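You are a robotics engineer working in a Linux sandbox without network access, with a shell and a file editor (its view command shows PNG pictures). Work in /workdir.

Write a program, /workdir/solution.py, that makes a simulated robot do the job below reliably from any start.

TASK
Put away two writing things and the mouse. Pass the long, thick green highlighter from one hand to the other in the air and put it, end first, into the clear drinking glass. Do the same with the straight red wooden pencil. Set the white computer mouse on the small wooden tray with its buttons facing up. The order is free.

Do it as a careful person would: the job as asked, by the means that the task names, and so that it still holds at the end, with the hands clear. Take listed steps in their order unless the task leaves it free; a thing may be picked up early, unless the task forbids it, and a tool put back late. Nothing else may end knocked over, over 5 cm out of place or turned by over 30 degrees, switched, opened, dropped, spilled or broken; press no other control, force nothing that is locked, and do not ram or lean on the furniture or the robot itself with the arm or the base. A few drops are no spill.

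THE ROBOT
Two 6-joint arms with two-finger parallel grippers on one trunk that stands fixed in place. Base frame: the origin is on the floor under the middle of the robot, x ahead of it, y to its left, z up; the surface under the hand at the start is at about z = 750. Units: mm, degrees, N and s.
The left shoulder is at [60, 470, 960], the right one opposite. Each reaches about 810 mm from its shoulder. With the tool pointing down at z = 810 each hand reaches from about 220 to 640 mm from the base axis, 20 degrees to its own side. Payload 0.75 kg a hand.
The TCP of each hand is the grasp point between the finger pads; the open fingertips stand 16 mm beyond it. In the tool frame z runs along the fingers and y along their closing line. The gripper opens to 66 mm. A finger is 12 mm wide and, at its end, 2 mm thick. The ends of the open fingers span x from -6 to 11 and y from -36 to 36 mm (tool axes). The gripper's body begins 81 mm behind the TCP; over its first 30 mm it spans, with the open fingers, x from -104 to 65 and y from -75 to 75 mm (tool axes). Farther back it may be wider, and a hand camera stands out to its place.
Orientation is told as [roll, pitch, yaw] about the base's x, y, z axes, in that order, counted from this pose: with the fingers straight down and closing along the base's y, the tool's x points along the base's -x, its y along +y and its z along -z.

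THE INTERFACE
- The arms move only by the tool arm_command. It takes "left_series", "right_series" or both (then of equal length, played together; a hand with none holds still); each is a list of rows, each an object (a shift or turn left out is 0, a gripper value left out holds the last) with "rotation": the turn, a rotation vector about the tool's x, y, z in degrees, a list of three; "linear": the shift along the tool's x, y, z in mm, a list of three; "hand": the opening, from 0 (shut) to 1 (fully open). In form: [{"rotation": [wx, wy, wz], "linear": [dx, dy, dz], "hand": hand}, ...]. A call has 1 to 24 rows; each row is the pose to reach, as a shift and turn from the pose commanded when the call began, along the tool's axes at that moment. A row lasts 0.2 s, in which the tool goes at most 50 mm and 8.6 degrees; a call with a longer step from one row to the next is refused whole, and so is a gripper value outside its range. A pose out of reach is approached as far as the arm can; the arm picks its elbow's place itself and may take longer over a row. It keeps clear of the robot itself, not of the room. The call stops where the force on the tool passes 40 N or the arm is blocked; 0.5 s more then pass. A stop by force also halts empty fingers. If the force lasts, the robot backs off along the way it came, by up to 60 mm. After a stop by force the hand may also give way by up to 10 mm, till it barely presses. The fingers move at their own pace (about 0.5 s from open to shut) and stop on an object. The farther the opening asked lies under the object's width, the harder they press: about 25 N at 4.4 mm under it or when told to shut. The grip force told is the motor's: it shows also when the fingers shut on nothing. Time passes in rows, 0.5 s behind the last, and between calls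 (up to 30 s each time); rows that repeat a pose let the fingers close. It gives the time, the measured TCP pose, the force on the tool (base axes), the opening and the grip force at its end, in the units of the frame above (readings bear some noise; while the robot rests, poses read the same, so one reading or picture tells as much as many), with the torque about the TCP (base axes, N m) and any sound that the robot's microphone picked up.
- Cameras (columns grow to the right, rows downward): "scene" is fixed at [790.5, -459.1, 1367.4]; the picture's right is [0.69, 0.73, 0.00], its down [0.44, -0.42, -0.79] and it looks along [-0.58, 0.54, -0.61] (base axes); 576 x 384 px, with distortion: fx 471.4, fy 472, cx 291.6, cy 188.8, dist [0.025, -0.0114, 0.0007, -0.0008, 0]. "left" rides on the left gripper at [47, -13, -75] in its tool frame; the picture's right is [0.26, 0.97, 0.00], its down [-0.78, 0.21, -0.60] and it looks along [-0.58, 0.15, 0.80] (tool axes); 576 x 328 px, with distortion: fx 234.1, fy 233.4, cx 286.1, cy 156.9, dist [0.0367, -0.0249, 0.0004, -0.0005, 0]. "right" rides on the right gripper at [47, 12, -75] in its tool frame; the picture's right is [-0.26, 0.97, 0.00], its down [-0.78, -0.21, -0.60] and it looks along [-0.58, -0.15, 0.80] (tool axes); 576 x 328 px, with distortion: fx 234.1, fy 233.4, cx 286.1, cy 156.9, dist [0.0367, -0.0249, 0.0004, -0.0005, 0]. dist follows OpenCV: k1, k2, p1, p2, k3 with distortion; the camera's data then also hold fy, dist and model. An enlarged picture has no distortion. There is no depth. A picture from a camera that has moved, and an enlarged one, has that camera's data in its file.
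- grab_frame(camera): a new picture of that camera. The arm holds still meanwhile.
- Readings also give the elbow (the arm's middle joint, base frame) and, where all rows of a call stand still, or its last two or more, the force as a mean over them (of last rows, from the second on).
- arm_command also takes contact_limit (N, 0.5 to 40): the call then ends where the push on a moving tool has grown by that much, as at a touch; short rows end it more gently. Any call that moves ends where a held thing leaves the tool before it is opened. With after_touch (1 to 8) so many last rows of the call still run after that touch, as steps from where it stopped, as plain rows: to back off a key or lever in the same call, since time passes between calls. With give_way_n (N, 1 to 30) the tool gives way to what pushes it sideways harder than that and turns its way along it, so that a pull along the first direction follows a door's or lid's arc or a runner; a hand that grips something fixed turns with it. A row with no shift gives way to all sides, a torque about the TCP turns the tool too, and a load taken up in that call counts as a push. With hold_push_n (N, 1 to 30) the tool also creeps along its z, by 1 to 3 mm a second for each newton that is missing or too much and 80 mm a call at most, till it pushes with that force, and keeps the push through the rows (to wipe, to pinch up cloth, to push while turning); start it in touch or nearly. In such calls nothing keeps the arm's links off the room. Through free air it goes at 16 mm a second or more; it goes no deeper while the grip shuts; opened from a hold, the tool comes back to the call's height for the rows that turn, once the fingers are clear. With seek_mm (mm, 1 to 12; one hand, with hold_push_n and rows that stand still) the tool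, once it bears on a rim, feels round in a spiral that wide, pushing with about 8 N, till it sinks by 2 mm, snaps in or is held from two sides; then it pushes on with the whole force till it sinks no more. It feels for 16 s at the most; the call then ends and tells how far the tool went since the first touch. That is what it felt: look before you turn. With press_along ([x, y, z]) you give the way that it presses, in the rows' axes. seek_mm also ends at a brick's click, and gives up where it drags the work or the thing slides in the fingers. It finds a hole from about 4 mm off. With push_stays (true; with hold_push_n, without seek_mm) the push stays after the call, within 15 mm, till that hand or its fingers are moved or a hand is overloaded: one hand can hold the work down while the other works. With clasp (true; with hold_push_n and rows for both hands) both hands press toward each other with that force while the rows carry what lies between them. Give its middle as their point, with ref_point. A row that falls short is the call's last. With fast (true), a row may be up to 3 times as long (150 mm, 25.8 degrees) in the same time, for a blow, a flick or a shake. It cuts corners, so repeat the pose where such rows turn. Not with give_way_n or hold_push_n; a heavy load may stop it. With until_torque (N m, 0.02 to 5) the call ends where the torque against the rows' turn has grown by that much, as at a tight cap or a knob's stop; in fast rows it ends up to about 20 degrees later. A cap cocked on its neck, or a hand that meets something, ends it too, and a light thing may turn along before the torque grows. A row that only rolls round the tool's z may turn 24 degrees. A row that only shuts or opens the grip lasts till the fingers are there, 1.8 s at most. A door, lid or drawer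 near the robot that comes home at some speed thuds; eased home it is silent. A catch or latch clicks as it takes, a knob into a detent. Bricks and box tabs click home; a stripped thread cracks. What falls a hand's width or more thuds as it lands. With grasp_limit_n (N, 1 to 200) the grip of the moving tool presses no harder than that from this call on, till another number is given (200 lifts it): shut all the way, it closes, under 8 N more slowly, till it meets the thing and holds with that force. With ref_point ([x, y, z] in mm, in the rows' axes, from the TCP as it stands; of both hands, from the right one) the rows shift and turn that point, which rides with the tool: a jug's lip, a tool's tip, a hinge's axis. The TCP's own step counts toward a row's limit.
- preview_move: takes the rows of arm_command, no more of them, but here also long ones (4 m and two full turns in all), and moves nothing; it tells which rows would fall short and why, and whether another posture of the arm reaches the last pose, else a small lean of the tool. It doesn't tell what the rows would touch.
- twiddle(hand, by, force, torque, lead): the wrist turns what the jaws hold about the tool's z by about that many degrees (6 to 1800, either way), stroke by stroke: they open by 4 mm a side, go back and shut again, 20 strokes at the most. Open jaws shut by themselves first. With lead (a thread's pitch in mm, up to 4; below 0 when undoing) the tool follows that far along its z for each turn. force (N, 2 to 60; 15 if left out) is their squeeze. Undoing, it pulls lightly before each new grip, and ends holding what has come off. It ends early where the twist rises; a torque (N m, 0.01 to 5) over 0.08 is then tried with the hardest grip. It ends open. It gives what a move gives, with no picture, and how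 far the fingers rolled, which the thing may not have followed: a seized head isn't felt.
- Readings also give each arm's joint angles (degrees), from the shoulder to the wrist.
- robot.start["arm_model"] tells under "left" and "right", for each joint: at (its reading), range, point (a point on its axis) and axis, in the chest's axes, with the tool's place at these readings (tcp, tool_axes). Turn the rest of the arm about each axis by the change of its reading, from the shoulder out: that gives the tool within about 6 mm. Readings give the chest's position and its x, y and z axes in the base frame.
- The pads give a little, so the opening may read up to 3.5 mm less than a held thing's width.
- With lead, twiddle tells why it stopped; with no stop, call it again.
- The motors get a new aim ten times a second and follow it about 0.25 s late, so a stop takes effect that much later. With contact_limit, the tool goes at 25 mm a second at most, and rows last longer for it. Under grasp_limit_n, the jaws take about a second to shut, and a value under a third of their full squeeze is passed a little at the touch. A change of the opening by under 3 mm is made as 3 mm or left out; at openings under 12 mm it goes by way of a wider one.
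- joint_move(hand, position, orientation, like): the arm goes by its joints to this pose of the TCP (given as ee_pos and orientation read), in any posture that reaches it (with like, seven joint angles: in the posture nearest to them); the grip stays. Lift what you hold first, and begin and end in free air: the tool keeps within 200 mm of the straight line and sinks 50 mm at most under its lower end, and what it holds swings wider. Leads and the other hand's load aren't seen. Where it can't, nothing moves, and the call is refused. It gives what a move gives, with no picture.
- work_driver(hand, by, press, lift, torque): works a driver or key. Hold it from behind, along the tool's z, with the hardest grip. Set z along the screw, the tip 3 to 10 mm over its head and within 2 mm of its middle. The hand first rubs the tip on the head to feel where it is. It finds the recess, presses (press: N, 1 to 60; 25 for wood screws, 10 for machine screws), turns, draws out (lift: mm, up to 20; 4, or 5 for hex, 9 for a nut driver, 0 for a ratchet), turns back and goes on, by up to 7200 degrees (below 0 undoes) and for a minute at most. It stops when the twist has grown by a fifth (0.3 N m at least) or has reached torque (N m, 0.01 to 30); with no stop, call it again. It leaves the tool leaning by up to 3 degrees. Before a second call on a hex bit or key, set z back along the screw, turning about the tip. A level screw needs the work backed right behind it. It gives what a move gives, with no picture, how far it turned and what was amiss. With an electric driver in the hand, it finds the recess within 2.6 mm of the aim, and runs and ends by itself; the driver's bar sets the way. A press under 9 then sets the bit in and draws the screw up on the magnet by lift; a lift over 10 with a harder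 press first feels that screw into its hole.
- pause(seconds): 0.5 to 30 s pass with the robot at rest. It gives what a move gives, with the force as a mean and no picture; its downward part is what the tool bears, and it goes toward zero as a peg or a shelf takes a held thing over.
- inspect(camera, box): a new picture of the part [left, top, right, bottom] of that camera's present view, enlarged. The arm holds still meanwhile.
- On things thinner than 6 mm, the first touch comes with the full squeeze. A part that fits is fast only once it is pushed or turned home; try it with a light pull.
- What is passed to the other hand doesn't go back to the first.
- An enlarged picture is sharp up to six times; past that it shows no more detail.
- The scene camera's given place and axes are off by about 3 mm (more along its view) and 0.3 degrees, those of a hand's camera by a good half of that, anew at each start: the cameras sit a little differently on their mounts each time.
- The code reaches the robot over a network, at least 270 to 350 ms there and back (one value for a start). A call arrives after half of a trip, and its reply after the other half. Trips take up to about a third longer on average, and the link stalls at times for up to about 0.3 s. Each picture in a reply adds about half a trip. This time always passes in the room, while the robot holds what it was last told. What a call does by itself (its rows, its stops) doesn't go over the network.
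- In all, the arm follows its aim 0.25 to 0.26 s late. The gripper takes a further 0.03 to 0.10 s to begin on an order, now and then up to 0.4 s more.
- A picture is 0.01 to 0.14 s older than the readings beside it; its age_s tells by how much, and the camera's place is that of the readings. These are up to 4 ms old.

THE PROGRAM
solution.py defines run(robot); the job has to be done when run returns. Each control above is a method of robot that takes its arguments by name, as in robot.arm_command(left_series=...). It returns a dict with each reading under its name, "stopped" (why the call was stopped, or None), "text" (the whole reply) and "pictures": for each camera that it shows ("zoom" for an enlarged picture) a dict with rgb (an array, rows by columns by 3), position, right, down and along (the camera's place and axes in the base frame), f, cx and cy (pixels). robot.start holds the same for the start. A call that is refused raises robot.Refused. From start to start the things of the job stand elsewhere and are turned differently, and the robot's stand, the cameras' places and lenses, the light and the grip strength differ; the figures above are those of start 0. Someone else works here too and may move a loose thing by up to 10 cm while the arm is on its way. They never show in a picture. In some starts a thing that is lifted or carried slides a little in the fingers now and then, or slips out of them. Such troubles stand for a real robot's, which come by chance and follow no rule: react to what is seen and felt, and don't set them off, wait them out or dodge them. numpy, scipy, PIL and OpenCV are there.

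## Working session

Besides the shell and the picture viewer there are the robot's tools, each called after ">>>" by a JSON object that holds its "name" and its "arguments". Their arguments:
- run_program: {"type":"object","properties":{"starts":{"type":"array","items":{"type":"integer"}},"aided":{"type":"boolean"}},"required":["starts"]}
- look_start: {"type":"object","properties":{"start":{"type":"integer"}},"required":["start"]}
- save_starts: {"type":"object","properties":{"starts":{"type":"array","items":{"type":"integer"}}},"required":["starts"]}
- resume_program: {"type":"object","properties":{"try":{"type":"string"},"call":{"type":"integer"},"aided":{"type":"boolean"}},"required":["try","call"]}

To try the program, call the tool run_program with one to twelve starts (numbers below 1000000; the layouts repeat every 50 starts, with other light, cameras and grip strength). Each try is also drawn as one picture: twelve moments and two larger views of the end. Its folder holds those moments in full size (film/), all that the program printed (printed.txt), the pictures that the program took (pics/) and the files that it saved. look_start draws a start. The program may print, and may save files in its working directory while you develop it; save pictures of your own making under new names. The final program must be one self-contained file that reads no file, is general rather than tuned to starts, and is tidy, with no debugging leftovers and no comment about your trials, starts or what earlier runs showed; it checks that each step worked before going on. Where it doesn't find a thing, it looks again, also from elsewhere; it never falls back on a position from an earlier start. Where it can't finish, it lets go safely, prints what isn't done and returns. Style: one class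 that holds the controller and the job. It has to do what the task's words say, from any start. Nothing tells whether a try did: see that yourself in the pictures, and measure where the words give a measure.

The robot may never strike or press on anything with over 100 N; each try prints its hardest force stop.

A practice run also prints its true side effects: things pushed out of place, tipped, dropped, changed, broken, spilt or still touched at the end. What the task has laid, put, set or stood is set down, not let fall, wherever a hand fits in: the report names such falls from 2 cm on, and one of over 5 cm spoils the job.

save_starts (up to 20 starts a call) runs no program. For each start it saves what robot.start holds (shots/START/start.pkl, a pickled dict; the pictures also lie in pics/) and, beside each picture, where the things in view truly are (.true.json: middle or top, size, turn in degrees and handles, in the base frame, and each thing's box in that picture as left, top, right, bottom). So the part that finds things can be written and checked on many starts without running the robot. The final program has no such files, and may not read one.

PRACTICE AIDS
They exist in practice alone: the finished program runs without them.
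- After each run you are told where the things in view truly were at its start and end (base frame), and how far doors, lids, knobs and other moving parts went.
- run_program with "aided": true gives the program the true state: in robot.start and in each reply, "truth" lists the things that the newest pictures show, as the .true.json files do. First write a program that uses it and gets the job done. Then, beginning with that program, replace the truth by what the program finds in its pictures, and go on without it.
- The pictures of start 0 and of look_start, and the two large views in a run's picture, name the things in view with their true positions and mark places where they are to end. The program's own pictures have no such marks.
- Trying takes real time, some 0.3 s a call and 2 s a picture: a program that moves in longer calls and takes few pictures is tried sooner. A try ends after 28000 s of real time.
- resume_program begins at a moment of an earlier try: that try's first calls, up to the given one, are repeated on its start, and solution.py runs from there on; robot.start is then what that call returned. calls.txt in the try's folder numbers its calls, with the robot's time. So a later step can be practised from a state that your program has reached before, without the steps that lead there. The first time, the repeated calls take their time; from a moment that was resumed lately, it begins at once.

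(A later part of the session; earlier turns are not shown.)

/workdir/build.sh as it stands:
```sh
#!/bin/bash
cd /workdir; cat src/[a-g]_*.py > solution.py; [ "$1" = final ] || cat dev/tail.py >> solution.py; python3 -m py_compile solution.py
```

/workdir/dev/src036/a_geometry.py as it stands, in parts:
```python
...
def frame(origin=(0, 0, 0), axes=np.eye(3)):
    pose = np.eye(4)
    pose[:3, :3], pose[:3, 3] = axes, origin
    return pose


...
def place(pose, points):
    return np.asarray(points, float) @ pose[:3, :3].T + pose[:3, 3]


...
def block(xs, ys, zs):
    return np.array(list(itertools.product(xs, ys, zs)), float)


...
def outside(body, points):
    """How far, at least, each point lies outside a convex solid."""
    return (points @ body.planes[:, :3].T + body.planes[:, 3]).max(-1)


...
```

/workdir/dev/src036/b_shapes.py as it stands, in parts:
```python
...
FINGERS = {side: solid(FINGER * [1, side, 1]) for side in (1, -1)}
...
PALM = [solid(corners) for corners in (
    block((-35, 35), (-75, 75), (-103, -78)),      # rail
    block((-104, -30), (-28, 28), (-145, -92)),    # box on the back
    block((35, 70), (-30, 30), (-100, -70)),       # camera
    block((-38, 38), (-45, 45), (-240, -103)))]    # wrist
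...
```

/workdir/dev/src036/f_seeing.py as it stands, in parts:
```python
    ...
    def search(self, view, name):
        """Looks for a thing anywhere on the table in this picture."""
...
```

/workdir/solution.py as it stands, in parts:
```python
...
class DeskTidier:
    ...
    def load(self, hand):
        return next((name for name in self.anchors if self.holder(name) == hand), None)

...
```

```bash
cd /workdir && sed -n 275,282p src/d_body.py; sed -n 1,26p src/e_moving.py; cat src/f_seeing.py; cat dev/tail.py; cat dev/plan.py
```

```text
            names = [name for name in names if name in fit.support]
            weakest = min(names, key=fit.support.get, default=None)
            if names and fit.support[weakest] >= GOOD_SUPPORT and fit.surprise < MOST_SURPRISE:
                self.mean, self.cov = fit.mean, fit.cov
                return names
            names = [name for name in names if name != weakest]
        return []

    # ------------------------------------------------------------ planning moves

    def posture(self, hand, pose, near=None):
        """The joint readings at which the tool truly has this pose, or None where the arm can't take it well."""
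        arm, offsets = self.arms[hand], self.mean[self.slots[hand, "joints"]]
        pose = pose @ inv(nudge(self.mean[self.slots[hand, "play"]]))
        wrist = place(pose, place(inv(arm.home), arm.points[4])) - arm.shoulder
        if not 170 < norm(wrist) < norm(np.diff(arm.points[[1, 2, 4]], axis=0), axis=1).sum():
            return None
        if near is None:
            seed = np.array([arm.zero[0], 30, 80, 0, 70, 0.0])
            seed[0] += arm.axes[0, 2] * (heading(wrist) - heading(arm.points[4] - arm.shoulder))
            twist = self.chain(hand, seed)[0][:3, :3].T @ pose[:3, :3]
            seed[5] = (arm.axes[5] @ arm.home[:3, 2]) * heading([twist[0, 0] + twist[1, 1], twist[1, 0] - twist[0, 1]])
        q = self.invert(hand, pose, seed if near is None else near + offsets)
        if q is None:
            return None
        q = (q - offsets + 180) % 360 - 180
        within = (q > arm.limits[0] + 4).all() and (q < arm.limits[1] - 4).all()
        return q if within and q[2] > 27 and q[4] > 14 and abs(q[3]) < 130 else None

    @staticmethod
    def strain(q):
        """A cost for a stretched elbow, a straight wrist and joints near their ends."""
        if q is None:
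            return np.inf
    # ------------------------------------------------------------ seeing

    def picture(self, camera, box=None):
        if box is None:
            view = develop(self.robot.grab_frame(camera=camera)["pictures"][camera])
        else:
            view = develop(self.robot.inspect(camera=camera, box=box)["pictures"]["zoom"])
        view.camera = camera
        if camera in HANDS:
            self.note_pose(camera, view.pose @ inv(self.arms[camera].mount), self.arms[camera].q)
        return view

    def close_up(self, point, radius=110):
        """An enlarged picture of the scene round a point; the whole scene where the point lies outside it."""
        seen = place(inv(self.overview.pose), point)
        middle, half = pixels(self.overview, seen), radius * self.overview.focal / max(seen[2], 100)
        box = np.clip([middle - half, middle + half], 0, self.overview.size - 1).astype(int)
        return self.picture("scene", box.ravel().tolist() if (box[1] - box[0]).min() > 20 else None)

    def view_of(self, camera, name):
        if camera in HANDS:
            return self.picture(camera)
        return self.close_up(self.spot(name) + [0, 0, 50 * (name == "glass")])

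    def sighted(self, view, name, points):
        """Where these points of a thing lie in the picture, and which of them show there, but for its contents."""
        camera, points = self.locate_camera(view, self.mean)[0], place(self.pose(name), points)
        where = pixels(view, place(inv(camera), points))
        inside = (np.abs(where - view.size / 2) < view.size / 2).all(1)
        screens = [each for each in OPAQUE if HOMES[each] != name]
        return where, inside & ~self.hidden(view.camera, camera[:3, 3], name, points, screens)

    def in_sight(self, view, name):
        """The share of a thing that lies in the picture and is not hidden."""
        return self.sighted(view, name, GLASS_RIM if name == "glass" else THINGS[name].cloud)[1].mean()

    def red_throughout(self, view):
        """Whether red shows all along what is taken for the pencil, which tells it from a bent red lead."""
        where, shows = self.sighted(view, "pencil", block((-82, -55, -35, -15, 5, 25, 45, 65), [0], [0]))
        return (sample(view.shades["red"], where[None])[0][shows] > 0.12).all()

    def white_on_top(self, view):
        """Whether what is taken for the mouse is white, which tells it from the empty tray."""
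        where, shows = self.sighted(view, "mouse", mouse_top(oval(80, 34, 2.8, 16)))
        return sample(view.shades["white"], where[None])[0] @ shows > 0.7 * shows.sum()

    def adopt(self, view, name, guesses, spread, least_sight=0.7):
        """Tries each guessed pose of a loose thing, and keeps the best if the picture agrees."""
        before = self.remember()
        best, highest = None, 0
        for guess in guesses:
            self.lay(name, guess, spread)
            fit = self.match(view, [name])
            if fit.support.get(name, 0) > 0.72 and fit.score > highest and self.in_sight(view, name) > least_sight:
                best, highest = (fit, guess), fit.score
        if best is not None:
            self.lay(name, best[1], spread)
            self.mean, self.cov = best[0].mean, best[0].cov
            if name != "mouse" or self.white_on_top(view):
                return True
        self.restore(before)
        return False

    def search(self, view, name):
        """Looks for a thing anywhere on the table in this picture."""
        for guess in patches(view, self.locate_camera(view, self.mean)[0], THINGS[name]):
            if view.camera in HANDS and norm(guess[:3, 3] - view.pose[:3, 3]) > HAND_SIGHT:
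                continue
            near = self.close_up(guess[:3, 3] + [0, 0, THINGS[name].patch[1]]) if view.camera == "scene" else view
            turns = (0,) if name in ("glass", "tray") else (0, 180)
            guess, spread = self.resting(name, guess)
            if self.adopt(near, name, [guess @ frame(axes=turn(0, 0, angle)) for angle in turns], spread):
                return True
        return False

    def viewpoint(self, hand, target, azimuth, elevation, distance, spin=0):
        """A tool pose whose camera sees the target just beyond the fingertips, looking down along the azimuth."""
        sight = np.array([-0.3, 0, 0.954])
        axes = turn(0, 0, azimuth) @ turn(0, elevation - 72.5, 0) @ DOWN @ turn(*sight * spin)
        return frame(target - axes @ (self.arms[hand].mount[:3, 3] + sight * distance), axes)

    def survey(self, hand, target, aside=0, elevation=70, distance=300, spin=0):
        """Takes a picture of a place on the table with a hand's camera, from as near this angle as the arm gets."""
        obstacles, outward = self.obstacles(hand), target - self.arms[hand].shoulder
        options = []
        for back, lower, further in itertools.product(range(0, 300, 50), (0, 12), (0, 60)):
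            pose = self.viewpoint(hand, target - back * direction(heading(outward)), heading(outward) + aside,
                                  elevation - lower, distance + further, spin)
            options.append((back / 40 + lower / 8 + further / 40, raised(pose, max(0, TABLE + 150 - pose[2, 3]))))
        pose, _ = self.cheapest(options, lambda pose: self.cost(hand, pose, obstacles, least_gap=30))
        if pose is not None:
            self.travel(hand, pose)
        return self.picture(hand)

    def watch(self, hand, target, name, points):
        """Points a free hand's camera at the target, from where it sees these points past the other hand."""
        obstacles = self.obstacles(hand)
        self.open_wide(hand)
        options = []
        for aside, elevation, distance in itertools.product((0, -25, 25, -50, 50), (60, 47, 36), (230, 300, 400)):
            pose = self.viewpoint(hand, target, heading(target - self.arms[hand].shoulder) + aside, elevation, distance)
            covered = self.hidden(hand, place(pose, self.arms[hand].mount[:3, 3]), name, points).mean()
            options.append((10 * covered + distance / 100 + abs(elevation - 50) / 15 + abs(aside) / 60, pose))
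        pose, _ = self.cheapest(options, lambda pose: self.cost(hand, pose, obstacles, least_gap=45))
        if pose is not None:
            self.travel(hand, pose)

    def still_there(self, view, name):
        """Whether the picture shows a loose thing where it was last seen."""
        if name not in self.anchors:
            return False
        self.loosen(name, NUDGED)
        return name in self.absorb(view, self.anchors) and self.in_sight(view, name) > 0.55

    def found_in_scene(self, name):
        if name in self.anchors and self.still_there(self.view_of("scene", name), name):
            return True
        return self.search(self.picture("scene"), name)

    def found_by_hand(self, name, target):
        """Looks at a place from the nearest free hand. What turns up anew has to show from another side as well."""
        hand = min(HANDS, key=lambda hand: (bool(self.load(hand)), norm(self.arms[hand].shoulder - target)))
        if not self.load(other(hand)):
            self.park(other(hand))
        self.open_wide(hand)
        view = self.survey(hand, target - (45, 0, 0), distance=340)  # the picture ends close behind its target
        if self.still_there(view, name):
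            return True
        last = self.pose(name) if name in self.anchors else None
        if not self.search(view, name):
            return False
        views = (self.survey(hand, self.spot(name), aside, 58) for aside in (35, -35))
        if (name != "pencil" or self.red_throughout(view)) and any(self.still_there(each, name) for each in views):
            return True
        self.anchors.pop(name) if last is None else self.lay(name, last)
        return False

    def find(self, name):
        """Makes sure where a loose thing is: where it was last seen, anywhere in the scene, or from the hands."""
        if self.found_in_scene(name):
            return
        last = self.spot(name) if name in self.anchors else np.array([self.inland, 0, TABLE])
        for hand in sorted(HANDS, key=lambda hand: bool(self.load(hand))):
            self.make_room(hand, last)
        if self.found_in_scene(name):
            return
        scene = self.picture("scene")
        likely = [guess[:3, 3] for guess in patches(scene, self.locate_camera(scene, self.mean)[0], THINGS[name])]
        grid = block((self.inland + 70, self.inland - 70), range(-320, 321, 160), [TABLE])
        places = [last, *likely[:2], *sorted(grid, key=lambda each: norm(each - last))]
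        places += [each + (70, 80, 0) for each in places]
        if self.losses[name] >= SEARCHES or not any(self.found_by_hand(name, target) for target in places):
            self.losses[name] += 1
            self.anchors.pop(name, None)
            raise RuntimeError(f"the {name} is nowhere to be seen")

    def calibrate(self, hand):
        """Finds an arm's offsets by looking at the things from all sides. Begins anew where the views don't agree."""
        shoulder, before = self.arms[hand].shoulder, self.remember()
        nearest = sorted((self.spot(name) for name in self.anchors), key=lambda spot: norm(spot - shoulder))
        side = np.sign(shoulder[1])
        target = np.mean(nearest[:3] or [[self.inland, 150 * side, TABLE]], 0)
        for first in range(3):
            self.restore(before)
            sightings = 0
            for aside, elevation, distance, spin in np.roll(CALIBRATION_VIEWS, -first, 0):
                view = self.survey(hand, target, aside * side, elevation, distance, spin * side)
                sightings += len(set(self.absorb(view, [*self.anchors, hand], searches=5)) - {hand})
            if sightings >= 2 * len(self.anchors):
                break
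        self.park(hand)

    def prepare(self):
        """Maps the things with the scene camera and calibrates the arms on them; twice, if it shows only a few."""
        for hand in HANDS:
            self.jump(hand, self.posture(hand, self.parking[hand]))
        scene = self.picture("scene")
        mapped = sum(self.search(scene, name) for name in THINGS)
        for _ in range(1 if mapped >= 3 else 2):
            for hand in HANDS:
                self.calibrate(hand)
            for name in THINGS:
                self.find(name)



# ======== development only ========
import pickle, time, traceback
np.set_printoptions(suppress=True, precision=1, linewidth=220)
_NAME={'highlighter':'highlighter','pencil':'pencil','drinking glass':'glass','computer mouse':'mouse','wooden tray':'tray'}
class _Tap:
    def __init__(s, r): s.r=r; s.start=r.start; s.Refused=r.Refused; s.n=0; s.log=[('start',{},r.start)]; s.truth={}; s.t=0
    def __getattr__(s, k):
        def f(**kw):
            s.n+=1; rep=getattr(s.r,k)(**kw); s.t=rep.get('time',s.t)
            s.log.append((k,kw,{a:b for a,b in rep.items() if a!='pictures'}))
            for t in rep.get('truth') or []:
                if t['name'] in _NAME: s.truth[_NAME[t['name']]]=t
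            if rep.get('stopped'): _say('STOP',rep['stopped'])
            return rep
        return f
_L=open('dbg.txt','w'); _S=Record(tap=None,depth=0)
def _say(*a): print('[%d %.0fs]'%(_S.tap.n,_S.tap.t),*a,file=_L,flush=True)
def _wrap(name, after):
    if not hasattr(DeskTidier,name): return
    f=getattr(DeskTidier,name)
    def g(self,*a,**k):
        t=time.process_time()
        try: r=f(self,*a,**k)
        except Exception as e: _say('  !!',name,[x for x in a if isinstance(x,str)],e); raise
        after(self,r,time.process_time()-t,*a,**k); return r
    setattr(DeskTidier,name,g)
def _moved(tag):
    def g(s,r,t,hand,pose,*a,**k):
        _say(tag,hand,pose[:3,3],'miss',(s.spot(hand)-pose[:3,3]),between(pose,s.pose(hand))[3:],'q',s.arms[hand].q.round().astype(int),'w',s.width(hand),'F',s.reading[hand+'_ft_force'],'cpu %.1f'%t)
    return g
for _n in ('travel','slide'): _wrap(_n,_moved(_n))
_wrap('send',lambda s,r,t,hand,aims: None)
_wrap('grip',lambda s,r,t,h,w:_say('grip',h,w,'->',s.width(h),s.reading[h+'_grip_force']))
_develop=develop
def develop(p):
    v=_develop(p); v.rgb=p['rgb']; v.first=None
    if p.get('dist') is not None: v.rgb=cv2.undistort(p['rgb'],np.array([[v.focal[0],0,v.centre[0]],[0,v.focal[1],v.centre[1]],[0,0,1]]),np.array(p['dist']))
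    return v
def _matched(s,f,t,v,names):
    if v.first is None or (list(names)==v.names and f.score>v.first.score):
        v.first=f; v.names=list(names); im=v.rgb[:,:,::-1].copy()
        for e in f.edges:
            for u,q in zip(e.where,e.quality): cv2.circle(im,(int(u[0]*8),int(u[1]*8)),6,(255,255,0) if q>.3 else (0,0,255),-1,cv2.LINE_AA,3)
        cv2.imwrite('fit_%03d.jpg'%_S.tap.n,im)
_wrap('match',_matched)
_absorb=DeskTidier.absorb
def absorb(s,v,names,**k):
    names=list(names); rel=lambda n:place(inv(s.pose(v.camera)) if v.camera in HANDS else np.eye(4),s.spot(n))
    b={n:rel(n) for n in names if n not in HANDS}; v.first=None; r=_absorb(s,v,names,**k); f=v.first
    _say('  see',v.camera,'sur %.0f'%f.surprise if f else '',' '.join('%s %.2f%s'%(n[:4],x,'' if n in HANDS else str(rel(n)-b[n]) if n in r else ' REJ') for n,x in sorted(f.support.items())) if f else '')
    for n in r:
        if n in s.anchors and s.holder(n):
            p=s.in_tool(n); t=_S.tap.truth.get(n)
            _say('     held',n[:4],p[:3,3],'ang %.1f'%np.degrees(np.arctan2(p[2,0],p[0,0])),('map-truth',s.spot(n)+s.pose(n)[:3,2]*10.5*(n=='mouse')-t['centre']) if t else '')
    return r
DeskTidier.absorb=absorb
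_wrap('adopt',lambda s,r,t,v,n,g,*a,**k:_say('  adopt',n,v.camera,r,'HOME' if k else '',g[0][:3,3],'sup %.2f'%v.first.support.get(n,0),(s.spot(n),s.pose(n)[:3,0].round(2).tolist()) if r else ''))
_wrap('prepare',lambda s,r,t:_say('CAL',[(s.mean[s.slots[h,'joints']],s.mean[s.slots[h,'lens']][:3]) for h in HANDS],{n[:4]:s.spot(n)[:2] for n in s.anchors},'cpu %.0f'%t))
for _n in ('pick','hand_over','insert','set_aside','recover','find','put_mouse','check_home','verify','plan_meeting','plan_grasp'):
    _wrap(_n,lambda s,r,t,*a,_n=_n,**k:_n=='verify' or _say('DONE',_n,[x for x in a if isinstance(x,str)],'cpu %.0f'%t))
_wrap('take',lambda s,r,t,n,h,*a:_say('  attach',n,h,s.in_tool(n)[:3,3],s.in_tool(n)[:3,0].round(2).tolist()))
def run(robot):
    _S.tap=_Tap(robot)
    try:
        job=DeskTidier(_S.tap); job.work()
    except Exception:
        _say(traceback.format_exc()); print(traceback.format_exc()[-600:])
    pickle.dump(_S.tap.log,open('log.pkl','wb'))
"""offline planning over synthetic layouts: python3 dev/plan.py FIRST LAST [srcdir]"""
import os; os.environ['OMP_NUM_THREADS']='1'; os.environ['OPENBLAS_NUM_THREADS']='1'
import sys,glob,json,pickle,copy,time,io,contextlib,numpy as np
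from multiprocessing import Pool
SRC=sys.argv[3] if len(sys.argv)>3 else 'src'
exec(''.join(open(f).read() for f in sorted(glob.glob(SRC+'/[a-g]_*.py'))))
cv2.setNumThreads(1)
np.set_printoptions(suppress=True, precision=1, linewidth=220)
NAME={'highlighter':'highlighter','pencil':'pencil','drinking glass':'glass','computer mouse':'mouse','wooden tray':'tray'}
def real(n):
    T=json.load(open(glob.glob('shots/%d/pics/*scene.true.json'%n)[0]))['things']
    L={NAME[t['name']]:[*t['centre'][:2],t['yaw']+90*(t['name']=='computer mouse')] for t in T if t['name'] in NAME}
    c=[t['centre'] for t in T if t['name']=='cassette']
    return L,(np.array(c[0][:2])-(565,200) if c else None)
R=[real(n) for n in range(30)]
def pose_of(n,v): return frame((v[0],v[1],TABLE+THINGS[n].lift),turn(0,0,v[2]))
def gaps(L):
    C={n:place(pose_of(n,v),THINGS[n].cloud)[:,:2] for n,v in L.items()}
    return min(cdist(C[a],C[b]).min() for a,b in itertools.combinations(C,2)), min(c[:,0].min() for c in C.values())
K=[(L,o) for L,o in R if o is not None]
def synthetic(seed):
    rng=np.random.default_rng(seed); off=np.array([rng.choice([-50,0,50],p=[.15,.5,.35]),rng.choice([0,-50,-100])])
    while True:
        L={}
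        for n in THINGS:
            l,o=K[rng.integers(len(K))]; L[n]=[*(l[n][:2]-o+off+rng.normal(size=2)*(12,20)),rng.uniform(-180,180)]
        g,x=gaps(L)
        if g>18 and x>245+off[0] and np.hypot(*np.subtract(L['mouse'][:2],L['tray'][:2]))>100 and min(np.hypot(*np.subtract(L['glass'][:2],L[k][:2])) for k in ('mouse','tray'))>90: return L,250+off[0]
class Fake:
    class Refused(Exception): pass
    def __init__(s,start): s.start=start
class Job(DeskTidier):
    def jump(s,hand,q): a=s.arms[hand]; a.q=np.array(q); a.sure=True
    def follow(s,hand,path):
        for q in path:
            s.arms[hand].q=np.array(q); n=s.load(hand)
            if n: p=s.spot(n); s.track.setdefault(n,[]).append((p[2]-TABLE,p[0]-s.true_edge,s.phase))
    def settle(s,*a): pass
    def grip(s,hand,w):
        if w==0: w=THINGS[s.now].girth-1
        s.reading[hand+'_grip_width']=w; s.reading[hand+'_grip_force']=0
    def take(s,name,hand):
        s.now=name; s.grip(hand,0); s.attach(name,inv(s.pose(hand))@s.pose(name),GRIPPED,hand)
    def verify(s,*a): pass
    def find(s,n): pass
    def found_in_scene(s,n): return True
    def picture(s,*a): return None
    def set_aside(s,n): s.notes.append('aside '+n); super().set_aside(n)
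    def detours(s,hand,a,b):
        for k,v in enumerate(super().detours(hand,a,b)): s.k=k; yield v
    def check_home(s,n,c):
        if n in s.done: return
        if n in PENS:
            P=s.home_poses(n); s.lay(n,min(P,key=lambda p:norm(p[:3,3]-s.spot(n))))
        s.done.add(n)
    def recover(s,n):
        for step,hand in itertools.product((s.back_away,s.park),[h for h in HANDS if not s.load(h)]): s.attempt(step,hand)
    def prepare(s):
        for h in HANDS: s.jump(h,s.posture(h,s.parking[h]))
def one(k):
    if k<30: L,o=R[k]; edge=250+o[0] if o is not None else 300
    else: L,edge=synthetic(k)
    st=pickle.load(open('shots/%d/start.pkl'%{200:24,250:0,300:3}[edge],'rb'))
    j=Job(Fake(st)); j.reading=dict(j.reading); j.track={}; j.notes=[]; j.phase=0; j.true_edge=edge
    rng=np.random.default_rng(k)
    if os.environ.get('DRAWN'):
        for h in HANDS: sh=j.arms[h].shoulder; j.parking[h]=frame(sh, turn(0, 0, 50 * np.sign(sh[1]))) @ frame((220, 0, 120), DOWN)
    for h in HANDS: j.mean[j.slots[h,'joints']]=rng.normal(size=6)*[1.3,.8,.8,2.5,1.8,2.5]
    for n,v in L.items(): j.lay(n,pose_of(n,v))
    if not hasattr(j,'edge'): j.inland=np.mean([v[0] for v in L.values()])
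    t=time.process_time(); out=io.StringIO()
    with contextlib.redirect_stdout(out): j.work()
    m=np.array(j.track.get('mouse',[(0,0,0)]))
    return k,out.getvalue().strip().split('\n'),j.notes,round(m[:,0].max()),round(m[:,1].min()),round(time.process_time()-t),{n:np.round(v).astype(int).tolist() for n,v in L.items()},edge
if __name__=='__main__':
    with Pool(2) as p:
        res=[]
        for r in p.imap_unordered(one,range(int(sys.argv[1]),int(sys.argv[2]))):
            res.append(r)
            if len(r[1])>1 or r[2] or r[3]>55 or r[4]<20: print(r[0],r[1][-4:] if len(r[1])>1 else '',r[2],'mouse z',r[3],'x',r[4],'cpu',r[5],r[6] if len(r[1])>1 or r[3]>55 else '',r[7],flush=True)
    print(len(res),'done',sum(r[1][-1].startswith('All') for r in res),'high',sum(r[3]>55 for r in res),'aside',sum(bool(r[2]) for r in res),'cpu',np.mean([r[5] for r in res]))
```

```bash
cd /workdir && tail -40 solution.py; python3 -c "
import pickle
L=pickle.load(open('runs/041_start38/probe.pkl','rb'))
print(len(L))
for i in (0,5,50,100): print(L[i][0],L[i][1],len(L[i][2]),L[i][3][:700]);print()
"
```

```text
        for _ in range(2):
            for name in HOMES:
                if not any(map(self.load, HANDS)):
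                    self.put_away(name)
            for hand in HANDS:
                if not self.attempt(self.park, hand) and not self.load(hand):
                    self.attempt(self.back_away, hand)
            for name in sorted(self.done):
                self.attempt(self.check_home, name, "scene")
            if len(self.done) == len(HOMES):
                return print("All three things are put away.")
        print("Not done: " + ", ".join(name for name in HOMES if name not in self.done))


def run(robot):
    DeskTidier(robot).work()

def run(robot):
    import pickle
    j=DeskTidier(robot); out=[]; rng=np.random.default_rng(1)
    for h in HANDS: j.jump(h,j.posture(h,j.parking[h]))
    for hand in HANDS:
        arm=j.arms[hand]; side=np.sign(arm.shoulder[1])
        for yaw0 in (-135,-90,-45,0,45,90,135,180):
            q=j.posture(hand,frame((330,60*side,930),turn(0,0,yaw0)@DOWN))
            if q is None: continue
            j.jump(hand,q)
            for width in (66,24):
                j.grip(hand,width)
                for k in range(7):
                    R=turn(rng.uniform(-15,15),rng.choice([0,0,10,20,30,40,-15]),0)@turn(0,0,yaw0+rng.uniform(-22,22))@DOWN
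                    y=rng.uniform(0,250)*side; z=rng.choice([766,766,775,811])
                    xs=np.arange(312,180,-6.)
                    Ps=[frame((340,y,z+100),R),frame((340,y,z),R)]+[frame((x,y,z),R) for x in xs]
                    if any(j.posture(hand,P) is None for P in Ps[::5]): continue
                    rows=[between(arm.command,p) for p in Ps]
                    r=robot.preview_move(**{hand+'_series':[{'linear':s[:3].tolist(),'rotation':s[3:].tolist()} for s in rows]})
                    out.append((hand,width,Ps,r['text']))
        j.jump(hand,j.posture(hand,j.parking[hand]))
    pickle.dump(out,open('probe.pkl','wb')); print(len(out))
192
left 66 24 left hand would fall short: row 22, 23, 24 (row 22: the arm would meet the robot's body; short by 5.0 mm and 0.0 degrees; no clear posture reaches the last pose from here)

left 66 24 left hand would fall short: row 16, 17, 18, 19, 20, 21, 22, 23, 24 (row 16: the arm would meet the robot's body; short by 5.0 mm and 0.0 degrees; no clear posture reaches the last pose from here)

left 24 24 left hand would fall short: row 24 (row 24: the arm would meet the robot's body; short by 8.0 mm and 0.0 degrees; no clear posture reaches the last pose from here)

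right 66 24 right hand would fall short: row 20, 21, 22, 23, 24 (row 20: the arm would meet the robot's body; short by 6.0 mm and 0.0 degrees; no clear posture reaches the last pose from here)
```

```bash
cd /workdir && ./build.sh && cat > dev/probe_fit.py <<'E'
import glob,pickle,re,numpy as np
exec(''.join(open(f).read() for f in sorted(glob.glob('src/[a-g]_*.py'))))
np.set_printoptions(suppress=True, precision=1, linewidth=220)
L=pickle.load(open('runs/041_start38/probe.pkl','rb'))
B=[];free=[]
import collections
print(collections.Counter(re.sub(r'[\d.]+','#',re.sub(r'row [\d, ]+\(','(',t))[:150] for *_,t in L))
for h,w,Ps,t in L:
    m=re.search(r'\(row (\d+): the arm would meet the robot.s body; short by ([\d.]+) mm',t)
    if m:
        k=int(m[1])-1; P=Ps[k].copy()
        if k<3: print('early',k,t[:200]); continue
        P[0,3]+=float(m[2]); B.append((h,w,P))
    elif 'short' not in t: free.append((h,w,Ps[-1]))
print(len(B),len(free))
pickle.dump((B,free),open('dev/probe_b.pkl','wb'))
def parts(P,w): return [(P@frame((0,s*w/2,0)),b) for s,b in FINGERS.items()]+[(P,b) for b in PALM]
T=block([172],range(-600,601,5),range(800,859,4))
for h,w,P in B:
    g=[outside(b,place(inv(p),T)).min() for p,b in parts(P,w)]
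    print(h[0],w,P[:3,3],'z',P[:3,2].round(2).tolist(),'x',P[:3,0].round(2).tolist(),np.round(g).astype(int))
E
python3 dev/probe_fit.py | head -150
```

```text
Counter({"right hand would fall short: (row #: the arm would meet the robot's body; short by # mm and # degrees; no clear posture reaches the last pose from her": 96, "left hand would fall short: (row #: the arm would meet the robot's body; short by # mm and # degrees; no clear posture reaches the last pose from here": 86, 'left hand would fall short: (row #: joint # at its end (# is at the shoulder); short by # mm and # degrees; no clear posture reaches the last pose fro': 4, 'every row is in reach': 3, 'right hand would fall short: (row #: joint # at its end (# is at the shoulder); short by # mm and # degrees; no clear posture reaches the last pose fr': 3})
182 3
l 66 [203.  237.2 811. ] z [-0.64, 0.01, -0.77] x [0.67, 0.49, -0.56] [26  5 63 77 56 88]
l 66 [274.  102.3 766. ] z [0.26, -0.1, -0.96] x [0.5, 0.86, 0.05] [86 14 -2  1 49 14]
l 66 [242.  134.5 766. ] z [0.0, 0.03, -1.0] x [0.56, 0.83, 0.02] [77  5 -7  0 47 13]
l 66 [210.  113.4 811. ] z [-0.34, -0.09, -0.94] x [0.75, 0.58, -0.33] [39  3 40 57 43 65]
l 66 [223.   65.6 766. ] z [-0.17, -0.19, -0.97] x [0.83, 0.51, -0.25] [49  6 -3 10 53 16]
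l 66 [239.  245.2 766. ] z [0.0, 0.13, -0.99] x [0.72, 0.69, 0.09] [63  5 -6 -8 50 12]
l 66 [239.   69.2 775. ] z [0.0, 0.24, -0.97] x [0.68, 0.71, 0.17] [65  5  0 -8 49 17]
l 24 [206.  29. 811.] z [-0.17, -0.18, -0.97] x [0.68, 0.69, -0.25] [30  2 22 43 32 48]
l 24 [200.  229.3 811. ] z [-0.34, 0.06, -0.94] x [0.61, 0.77, -0.17] [25  3 41 49 39 64]
l 24 [197.   15.6 775. ] z [-0.64, -0.22, -0.74] x [0.5, 0.61, -0.61] [30  9 19 39 42 45]
l 24 [198.  65. 811.] z [-0.64, 0.07, -0.76] x [0.52, 0.77, -0.37] [17  6 55 62 54 78]
l 24 [195.  188.3 775. ] z [-0.5, 0.17, -0.85] x [0.64, 0.73, -0.23] [29  4 17 15 37 37]
l 24 [201.  196.8 811. ] z [-0.34, -0.18, -0.92] x [0.54, 0.77, -0.35] [27  4 26 49 30 52]
l 24 [197.   20.4 811. ] z [-0.34, -0.16, -0.93] x [0.79, 0.49, -0.37] [19  4 29 48 39 55]
l 66 [219. 118. 811.] z [-0.5, 0.18, -0.85] x [-0.2, 0.93, 0.31] [64  7 44 61 48 65]
l 66 [276. 180. 766.] z [0.26, -0.12, -0.96] x [-0.09, 0.99, -0.14] [112  19   2  48  35  25]
l 66 [277.  159.8 766. ] z [0.26, 0.17, -0.95] x [0.19, 0.96, 0.22] [109  18   1  22  48  21]
l 66 [248.  120.6 811. ] z [0.26, 0.16, -0.95] x [0.24, 0.95, 0.22] [91 -2 10 12 35 31]
l 66 [219.  221.4 811. ] z [-0.34, 0.09, -0.94] x [-0.22, 0.96, 0.17] [69  2 43 57 42 66]
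l 66 [242.   52.9 766. ] z [0.0, 0.08, -1.0] x [-0.2, 0.98, 0.08] [100   4  -8  41  22  16]
l 24 [213.   41.1 766. ] z [-0.17, 0.17, -0.97] x [-0.23, 0.95, 0.21] [ 55   5 -11  28   7  16]
l 24 [197.   44.6 766. ] z [-0.64, -0.06, -0.76] x [-0.13, 0.99, 0.03] [52 10 22 45 25 46]
l 24 [203.  105.3 766. ] z [-0.34, -0.05, -0.94] x [0.16, 0.98, -0.11] [52  7  2 21 24 26]
l 24 [209.  181.3 775. ] z [-0.17, -0.2, -0.96] x [0.07, 0.97, -0.22] [53  6 -4 21 18 16]
l 24 [243. 158. 766.] z [0.0, 0.08, -1.0] x [-0.28, 0.96, 0.08] [79 20 -8 42 18 15]
l 24 [251.   49.1 766. ] z [0.0, 0.16, -0.99] x [-0.03, 0.99, 0.16] [93 38  3 50 45 32]
l 24 [252.   18.3 766. ] z [0.0, 0.26, -0.97] x [0.19, 0.95, 0.25] [91 32  0 28 49 25]
l 66 [234.   32.2 811. ] z [0.26, -0.13, -0.96] x [-0.77, 0.57, -0.28] [37 -8 16 41  3 36]
l 66 [236. 114. 766.] z [0.0, -0.06, -1.0] x [-0.79, 0.61, -0.04] [51  1 -6 50 -7 13]
l 66 [210.   91.3 811. ] z [-0.34, 0.04, -0.94] x [-0.76, 0.57, 0.31] [37  1 44 60 39 69]
l 66 [217.   50.8 766. ] z [-0.5, -0.03, -0.87] x [-0.41, 0.89, 0.21] [75  6 22 51 18 46]
l 66 [242.  144.2 766. ] z [0.0, -0.11, -0.99] x [-0.6, 0.8, -0.09] [70  2 -7 47  3 12]
l 66 [242.  189.8 811. ] z [0.26, 0.24, -0.94] x [-0.83, 0.54, -0.09] [43 -3  1 47  5 27]
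l 66 [216.  125.1 811. ] z [-0.17, 0.05, -0.98] x [-0.79, 0.59, 0.17] [43 -3 36 52 31 62]
l 24 [226.   33.2 766. ] z [0.0, -0.22, -0.98] x [-0.54, 0.82, -0.19] [ 45   3 -12  34  -6   7]
l 24 [213.  192.2 811. ] z [0.0, 0.0, -1.0] x [-0.59, 0.81, 0.0] [33 -3 33 47 25 58]
l 24 [262.  100.4 766. ] z [0.26, 0.01, -0.97] x [-0.88, 0.42, -0.23] [34 17  2 61 -5  8]
l 24 [201.  183.4 811. ] z [-0.5, -0.1, -0.86] x [-0.44, 0.89, 0.15] [26  6 47 66 36 69]
l 24 [222.  173.4 811. ] z [0.26, -0.06, -0.96] x [-0.74, 0.63, -0.24] [20 -9 19 38  9 42]
l 24 [206.  235.2 766. ] z [-0.34, 0.01, -0.94] x [-0.61, 0.76, 0.23] [36  4  5 40 -2 30]
l 66 [206.   89.9 811. ] z [0.0, -0.16, -0.99] x [-0.98, -0.19, 0.03] [-7 13 19 49 18 45]
l 66 [192. 126. 766.] z [-0.5, 0.07, -0.86] x [-0.86, 0.07, 0.5] [15  8 15 62  0 30]
l 66 [225.   71.4 766. ] z [0.0, -0.25, -0.97] x [-0.94, -0.34, 0.09] [  1  30  -4  55 -15   2]
l 66 [263.  226.3 766. ] z [0.26, 0.13, -0.96] x [-0.95, 0.24, -0.22] [36 20 12 72 -4 15]
l 66 [202.   65.5 766. ] z [-0.64, -0.23, -0.74] x [-0.68, -0.28, 0.68] [11 35 17 59 15 39]
l 66 [219.  157.6 775. ] z [0.0, 0.18, -0.98] x [-0.97, -0.23, -0.04] [  1  21   2  58 -14  15]
l 66 [221.  111.7 811. ] z [0.26, -0.07, -0.96] x [-0.9, 0.35, -0.27] [16 -9 18 42 10 40]
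l 24 [263.   55.6 766. ] z [0.26, -0.07, -0.96] x [-0.92, 0.27, -0.27] [33 21  9 69 -5 14]
l 24 [229.  151.3 766. ] z [0.0, 0.03, -1.0] x [-0.98, -0.22, -0.01] [ 14  26   6  67 -14  14]
l 24 [208.   71.9 775. ] z [0.0, 0.19, -0.98] x [-1.0, -0.08, -0.01] [ 0  4 -1 59 -3 10]
l 24 [194.  240.7 766. ] z [-0.64, 0.14, -0.76] x [-0.71, 0.27, 0.65] [22 12 16 58 13 39]
l 24 [193.  152.9 811. ] z [-0.34, 0.02, -0.94] x [-0.94, -0.03, 0.34] [ 7  7 41 62 34 66]
l 24 [201.  127.6 811. ] z [0.0, -0.18, -0.98] x [-0.96, 0.26, -0.05] [ 3 -6 16 51 15 41]
l 66 [212.   33.5 775. ] z [-0.5, -0.18, -0.85] x [-0.68, -0.53, 0.51] [ 7 45 17 54 18 43]
l 66 [215.  134.2 766. ] z [-0.34, -0.23, -0.91] x [-0.78, -0.47, 0.41] [ 4 44  3 51  0 23]
l 66 [248.  199.1 811. ] z [0.26, -0.03, -0.97] x [-0.41, -0.91, -0.09] [-4 81 13 38  8 38]
l 66 [206.  149.9 766. ] z [-0.5, -0.19, -0.85] x [-0.75, -0.4, 0.53] [ 6 38  9 54  8 32]
l 66 [209.   24.4 766. ] z [-0.5, -0.12, -0.86] x [-0.68, -0.55, 0.47] [ 5 44 12 53 11 38]
l 24 [200.   96.4 775. ] z [-0.64, -0.03, -0.77] x [-0.66, -0.49, 0.57] [12 26 31 58 25 56]
l 24 [218.  103.7 766. ] z [-0.17, -0.25, -0.95] x [-0.82, -0.5, 0.28] [ 6 32 -5 47 -9 12]
l 24 [222.    5.4 811. ] z [0.26, -0.02, -0.97] x [-0.77, -0.6, -0.2] [-9 18 20 35 13 45]
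l 24 [196.  240.8 766. ] z [-0.64, 0.16, -0.75] x [-0.71, -0.5, 0.5] [12 26 26 59 12 44]
l 24 [196.   96.7 766. ] z [-0.64, 0.12, -0.76] x [-0.69, -0.52, 0.5] [11 27 26 58 13 45]
l 24 [201.   20.5 811. ] z [-0.34, -0.08, -0.94] x [-0.7, -0.65, 0.31] [ 3 22 37 54 34 62]
l 24 [221.   28.3 775. ] z [0.0, 0.22, -0.98] x [-0.88, -0.46, -0.1] [  1  23  -1  46 -15  16]
l 66 [217.  228.8 811. ] z [-0.49, -0.23, -0.84] x [0.25, -0.96, 0.12] [ 6 63 45 43 52 65]
l 66 [233.  236.7 811. ] z [0.0, -0.23, -0.97] x [0.11, -0.97, 0.22] [ 1 92 21 20 32 40]
l 66 [248.   41.6 811. ] z [0.26, -0.08, -0.96] x [-0.33, -0.95, -0.01] [-4 88 10 36 11 35]
l 66 [221.  124.7 775. ] z [-0.34, -0.11, -0.93] x [0.06, -0.99, 0.1] [ 6 88 13 36 36 36]
l 66 [214.  114.5 775. ] z [-0.64, -0.04, -0.77] x [0.28, -0.94, -0.19] [ 7 76 41 52 47 65]
l 24 [197.  140.1 766. ] z [-0.5, 0.17, -0.85] x [-0.12, -0.98, -0.12] [ 7 52  6 35 18 27]
l 24 [209.  236.8 766. ] z [-0.17, 0.06, -0.98] x [-0.08, -1.0, -0.05] [ 6 55 -6 23 11 17]
l 24 [223.  13. 775.] z [0.0, 0.08, -1.0] x [-0.33, -0.94, -0.07] [ 3 56 -4 27  0 19]
l 24 [202.   11.6 766. ] z [-0.34, -0.07, -0.94] x [0.11, -0.99, 0.03] [ 7 52  2 17 22 25]
l 24 [250.  144.1 766. ] z [0.0, -0.22, -0.97] x [-0.17, -0.96, 0.22] [29 88 -2 48 31 23]
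l 24 [221.  206.1 766. ] z [0.0, 0.16, -0.99] x [-0.17, -0.97, -0.16] [  4  60 -12  23   7   6]
l 66 [192.  75. 811.] z [-0.64, -0.06, -0.76] x [0.77, -0.09, -0.64] [ 6  8 49 65 63 74]
l 66 [207.   71.6 766. ] z [-0.17, 0.16, -0.97] x [0.97, -0.16, -0.2] [ 8 25  1  5 61 12]
l 66 [190.   69.7 811. ] z [-0.5, 0.22, -0.84] x [0.87, 0.17, -0.47] [10  6 24 44 59 50]
l 66 [190.  135.4 766. ] z [-0.5, 0.11, -0.86] x [0.85, -0.11, -0.51] [ 9 21 11 19 58 27]
l 66 [224.   42.6 766. ] z [0.0, -0.05, -1.0] x [0.93, 0.36, -0.02] [36  6 -5  1 57 11]
l 66 [212.   52.5 766. ] z [-0.17, 0.06, -0.98] x [0.94, -0.3, -0.18] [ 7 33 -1  9 56 18]
l 24 [191.   97.9 775. ] z [-0.34, -0.1, -0.93] x [0.93, -0.2, -0.32] [ 7 13  9 17 50 25]
l 24 [198.  140.6 811. ] z [0.0, -0.01, -1.0] x [0.99, 0.11, -0.0] [ 5  0 32 46 52 57]
l 24 [216.   98.4 766. ] z [0.0, 0.19, -0.98] x [0.95, -0.29, -0.06] [ 7 22 -9 -2 55  4]
l 24 [207.  229.4 775. ] z [0.0, 0.11, -0.99] x [1.0, -0.06, -0.01] [ 7 11 -4  7 64 15]
r 66 [217.  -90.3 811. ] z [-0.17, -0.18, -0.97] x [0.78, 0.58, -0.24] [47  1 26 45 44 52]
r 66 [206.  -40.6 811. ] z [-0.17, 0.03, -0.98] x [0.91, 0.39, -0.15] [31  2 37 51 46 61]
r 24 [303.  -5. 766.] z [0.26, 0.2, -0.95] x [0.78, 0.53, 0.33] [75 45 24  1 84 35]
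r 24 [ 299.  -187.4  766. ] z [0.26, -0.04, -0.97] x [0.84, 0.51, 0.2] [72 45 24 -2 83 33]
r 66 [216.  -81.7 766. ] z [-0.5, -0.07, -0.86] x [0.07, 0.99, -0.12] [87  7 18 43 39 44]
r 66 [ 222.  -134.6  766. ] z [-0.34, 0.11, -0.93] x [-0.12, 0.98, 0.16] [90  6  7 43 27 34]
r 66 [ 216.  -121.2  775. ] z [-0.64, 0.19, -0.75] x [0.12, 0.98, 0.14] [83  9 32 46 47 53]
r 66 [ 240.  -124.7  766. ] z [0.0, 0.02, -1.0] x [-0.08, 1.0, 0.02] [102   5  -9  40  31  19]
r 66 [ 216.  -151.7  775. ] z [-0.64, -0.04, -0.77] x [0.09, 0.99, -0.13] [81  9 41 58 47 64]
r 24 [ 220.  -236.2  766. ] z [0.0, 0.12, -0.99] x [0.13, 0.98, 0.12] [ 60   5 -12   6  20   8]
r 24 [ 199.  -206.6  811. ] z [-0.49, 0.23, -0.84] x [0.36, 0.93, 0.05] [27  6 38 36 46 57]
r 24 [ 200.  -168.9  811. ] z [-0.64, 0.21, -0.74] x [-0.05, 0.95, 0.31] [23  6 42 50 49 62]
r 24 [ 199.  -188.7  766. ] z [-0.5, -0.14, -0.86] x [-0.3, 0.95, 0.02] [49  6 10 38 10 31]
r 24 [ 200.  -158.9  811. ] z [-0.34, -0.16, -0.93] x [0.11, 0.97, -0.21] [32  4 33 54 25 54]
r 66 [ 223.  -208.5  766. ] z [-0.34, -0.22, -0.92] x [-0.46, 0.89, -0.04] [81  5  8 46 12 27]
r 66 [ 229.  -135.7  766. ] z [-0.17, 0.01, -0.98] x [-0.71, 0.69, 0.13] [59  3 -1 49  0 24]
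r 66 [ 241.  -217.7  766. ] z [0.0, -0.0, -1.0] x [-0.67, 0.74, -0.0] [64  3 -5 48  0 13]
r 66 [245.  -58.2 775. ] z [0.26, -0.06, -0.96] x [-0.86, 0.43, -0.26] [ 30   1 -10  50 -14   6]
r 66 [232.  -89.9 766. ] z [0.0, 0.12, -0.99] x [-0.84, 0.53, 0.06] [ 44   0  -6  51 -11   9]
r 66 [ 212.  -228.7  766. ] z [-0.34, 0.02, -0.94] x [-0.82, 0.48, 0.31] [39  5  6 53 -1 31]
r 66 [ 215.  -207.6  811. ] z [-0.17, 0.07, -0.98] x [-0.81, 0.56, 0.18] [41 -3 35 51 31 60]
r 24 [210.  -97.6 766. ] z [-0.17, 0.2, -0.96] x [-0.9, 0.38, 0.24] [ 22   3  -7  48 -13  12]
r 24 [221.  -84.2 766. ] z [0.0, -0.0, -1.0] x [-0.86, 0.51, -0.0] [ 24   1 -12  45 -14  13]
r 24 [268.  -96.1 766. ] z [0.26, 0.1, -0.96] x [-0.61, 0.79, -0.08] [54 17 -4 47  4  9]
r 24 [ 251.  -237.6  766. ] z [0.26, -0.14, -0.96] x [-0.8, 0.53, -0.29] [ 30   8  -9  47 -12  -2]
r 24 [225.  -20.7 766. ] z [0.0, -0.14, -0.99] x [-0.62, 0.78, -0.11] [ 40   2 -11  35 -10  10]
r 24 [ 197.  -226.5  766. ] z [-0.64, 0.07, -0.76] x [-0.55, 0.65, 0.52] [31  9 21 51 17 47]
r 24 [ 208.  -147.5  811. ] z [0.0, 0.19, -0.98] x [-0.9, 0.43, 0.08] [15 -5 16 39 18 42]
r 66 [ 223. -131.  766.] z [0.0, 0.0, -1.0] x [-0.95, 0.3, 0.0] [ 27   2  -3  58 -14  13]
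r 66 [217.  -53.1 766. ] z [-0.17, 0.18, -0.97] x [-0.91, 0.35, 0.23] [ 34   2  -1  54 -12  14]
r 66 [197.  -71.4 766. ] z [-0.64, 0.12, -0.76] x [-0.74, 0.18, 0.65] [27 12 21 63 14 41]
r 66 [ 216.  -149.9  811. ] z [0.26, 0.06, -0.96] x [-0.95, 0.22, -0.24] [  7 -10  18  45  13  43]
r 66 [ 262.  -203.5  766. ] z [0.26, 0.02, -0.97] x [-0.96, -0.06, -0.26] [28 33 23 87 -4 22]
r 66 [ 202.  -128.3  766. ] z [-0.34, -0.14, -0.93] x [-0.9, 0.32, 0.28] [25  3  9 54 -7 25]
r 66 [194.  -74.2 811. ] z [-0.34, 0.15, -0.93] x [-0.94, -0.01, 0.34] [ 9  7 28 61 27 54]
r 24 [ 193.  -131.1  766. ] z [-0.5, 0.04, -0.87] x [-0.83, 0.28, 0.49] [17  7  8 54  2 33]
r 24 [199.  -91.9 811. ] z [-0.64, 0.14, -0.75] x [-0.73, -0.4, 0.55] [ 6 10 48 76 39 66]
r 24 [ 234.  -201.8  766. ] z [0.0, -0.13, -0.99] x [-1.0, 0.05, -0.01] [29 26 22 86 -9 21]
r 24 [211.  -50.2 811. ] z [0.26, -0.14, -0.96] x [-0.96, -0.18, -0.23] [-10  -1  13  43  13  38]
r 24 [213.  -40.6 811. ] z [0.26, 0.07, -0.96] x [-0.91, -0.32, -0.27] [-11   3  18  41  12  42]
r 24 [214.  -73.6 811. ] z [0.26, 0.17, -0.95] x [-0.95, 0.21, -0.22] [  2 -10  10  44  12  36]
r 24 [ 194. -180.  766.] z [-0.34, 0.23, -0.91] x [-0.92, 0.12, 0.37] [ 12   3   2  53 -12  12]
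r 66 [ 228. -136.  766.] z [-0.17, -0.19, -0.97] x [-0.76, -0.6, 0.25] [ 3 55 -1 50 -1 18]
r 66 [ 228.  -221.7  775. ] z [-0.17, 0.05, -0.98] x [-0.73, -0.67, 0.09] [ 3 56  9 48 -1 32]
r 66 [ 212.  -182.5  811. ] z [-0.64, 0.16, -0.75] x [-0.6, -0.71, 0.36] [ 7 36 58 82 45 78]
r 66 [ 232.  -236.5  766. ] z [-0.17, -0.04, -0.98] x [-0.61, -0.78, 0.14] [ 3 69 -1 48  5 24]
r 66 [ 208.  -192.9  766. ] z [-0.5, 0.15, -0.85] x [-0.75, -0.57, 0.33] [ 8 42 20 56  6 39]
r 66 [ 228.  -215.4  811. ] z [0.26, 0.11, -0.96] x [-0.83, -0.48, -0.28] [-10  27  17  42   5  37]
r 66 [ 236.  -248.4  766. ] z [0.0, -0.04, -1.0] x [-0.79, -0.62, 0.02] [ 1 51 -6 51 -6 12]
r 24 [ 204.  -179.9  766. ] z [-0.34, 0.23, -0.91] x [-0.78, -0.62, 0.13] [ 4 28  6 44 -8 23]
r 24 [ 261.  -217.1  766. ] z [0.26, -0.24, -0.94] x [-0.89, -0.44, -0.13] [17 33  3 57 -5  6]
r 24 [199.  -79.6 766. ] z [-0.5, -0.08, -0.86] x [-0.44, -0.83, 0.34] [ 6 38  9 39  8 35]
r 24 [197.  -96.8 766. ] z [-0.5, 0.12, -0.86] x [-0.72, -0.61, 0.33] [ 5 27 13 47  1 34]
r 24 [ 249.  -217.1  766. ] z [0.0, -0.17, -0.98] x [-0.48, -0.86, 0.15] [20 71 -4 49 13 15]
r 24 [202.  -97.7 775. ] z [-0.64, -0.02, -0.77] x [-0.37, -0.87, 0.33] [10 41 34 49 28 59]
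r 24 [199.  -34.5 811. ] z [-0.5, 0.11, -0.86] x [-0.79, -0.47, 0.4] [ 7 14 44 67 34 64]
r 66 [ 223.  -206.7  775. ] z [-0.34, 0.13, -0.93] x [-0.25, -0.97, -0.04] [ 6 86 15 44 21 37]
r 66 [231.  -27.6 766. ] z [-0.17, 0.16, -0.97] x [-0.13, -0.98, -0.13] [ 5 97 -4 41 26 22]
r 66 [ 229.  -156.1  766. ] z [-0.17, -0.03, -0.98] x [0.04, -1.0, 0.02] [ 7 97 -2 35 35 25]
r 66 [ 216.  -188.1  766. ] z [-0.5, 0.04, -0.87] x [0.07, -0.99, -0.09] [ 7 87 20 41 39 44]
r 66 [ 232. -218.  811.] z [0.0, 0.21, -0.98] x [0.16, -0.96, -0.21] [ 1 91 19 42 31 38]
r 66 [243.  -11.2 775. ] z [0.0, -0.12, -0.99] x [0.32, -0.94, 0.11] [ 5 99 -4 10 43 18]Exception ignored on flushing sys.stdout:
BrokenPipeError: [Errno 32] Broken pipe
```

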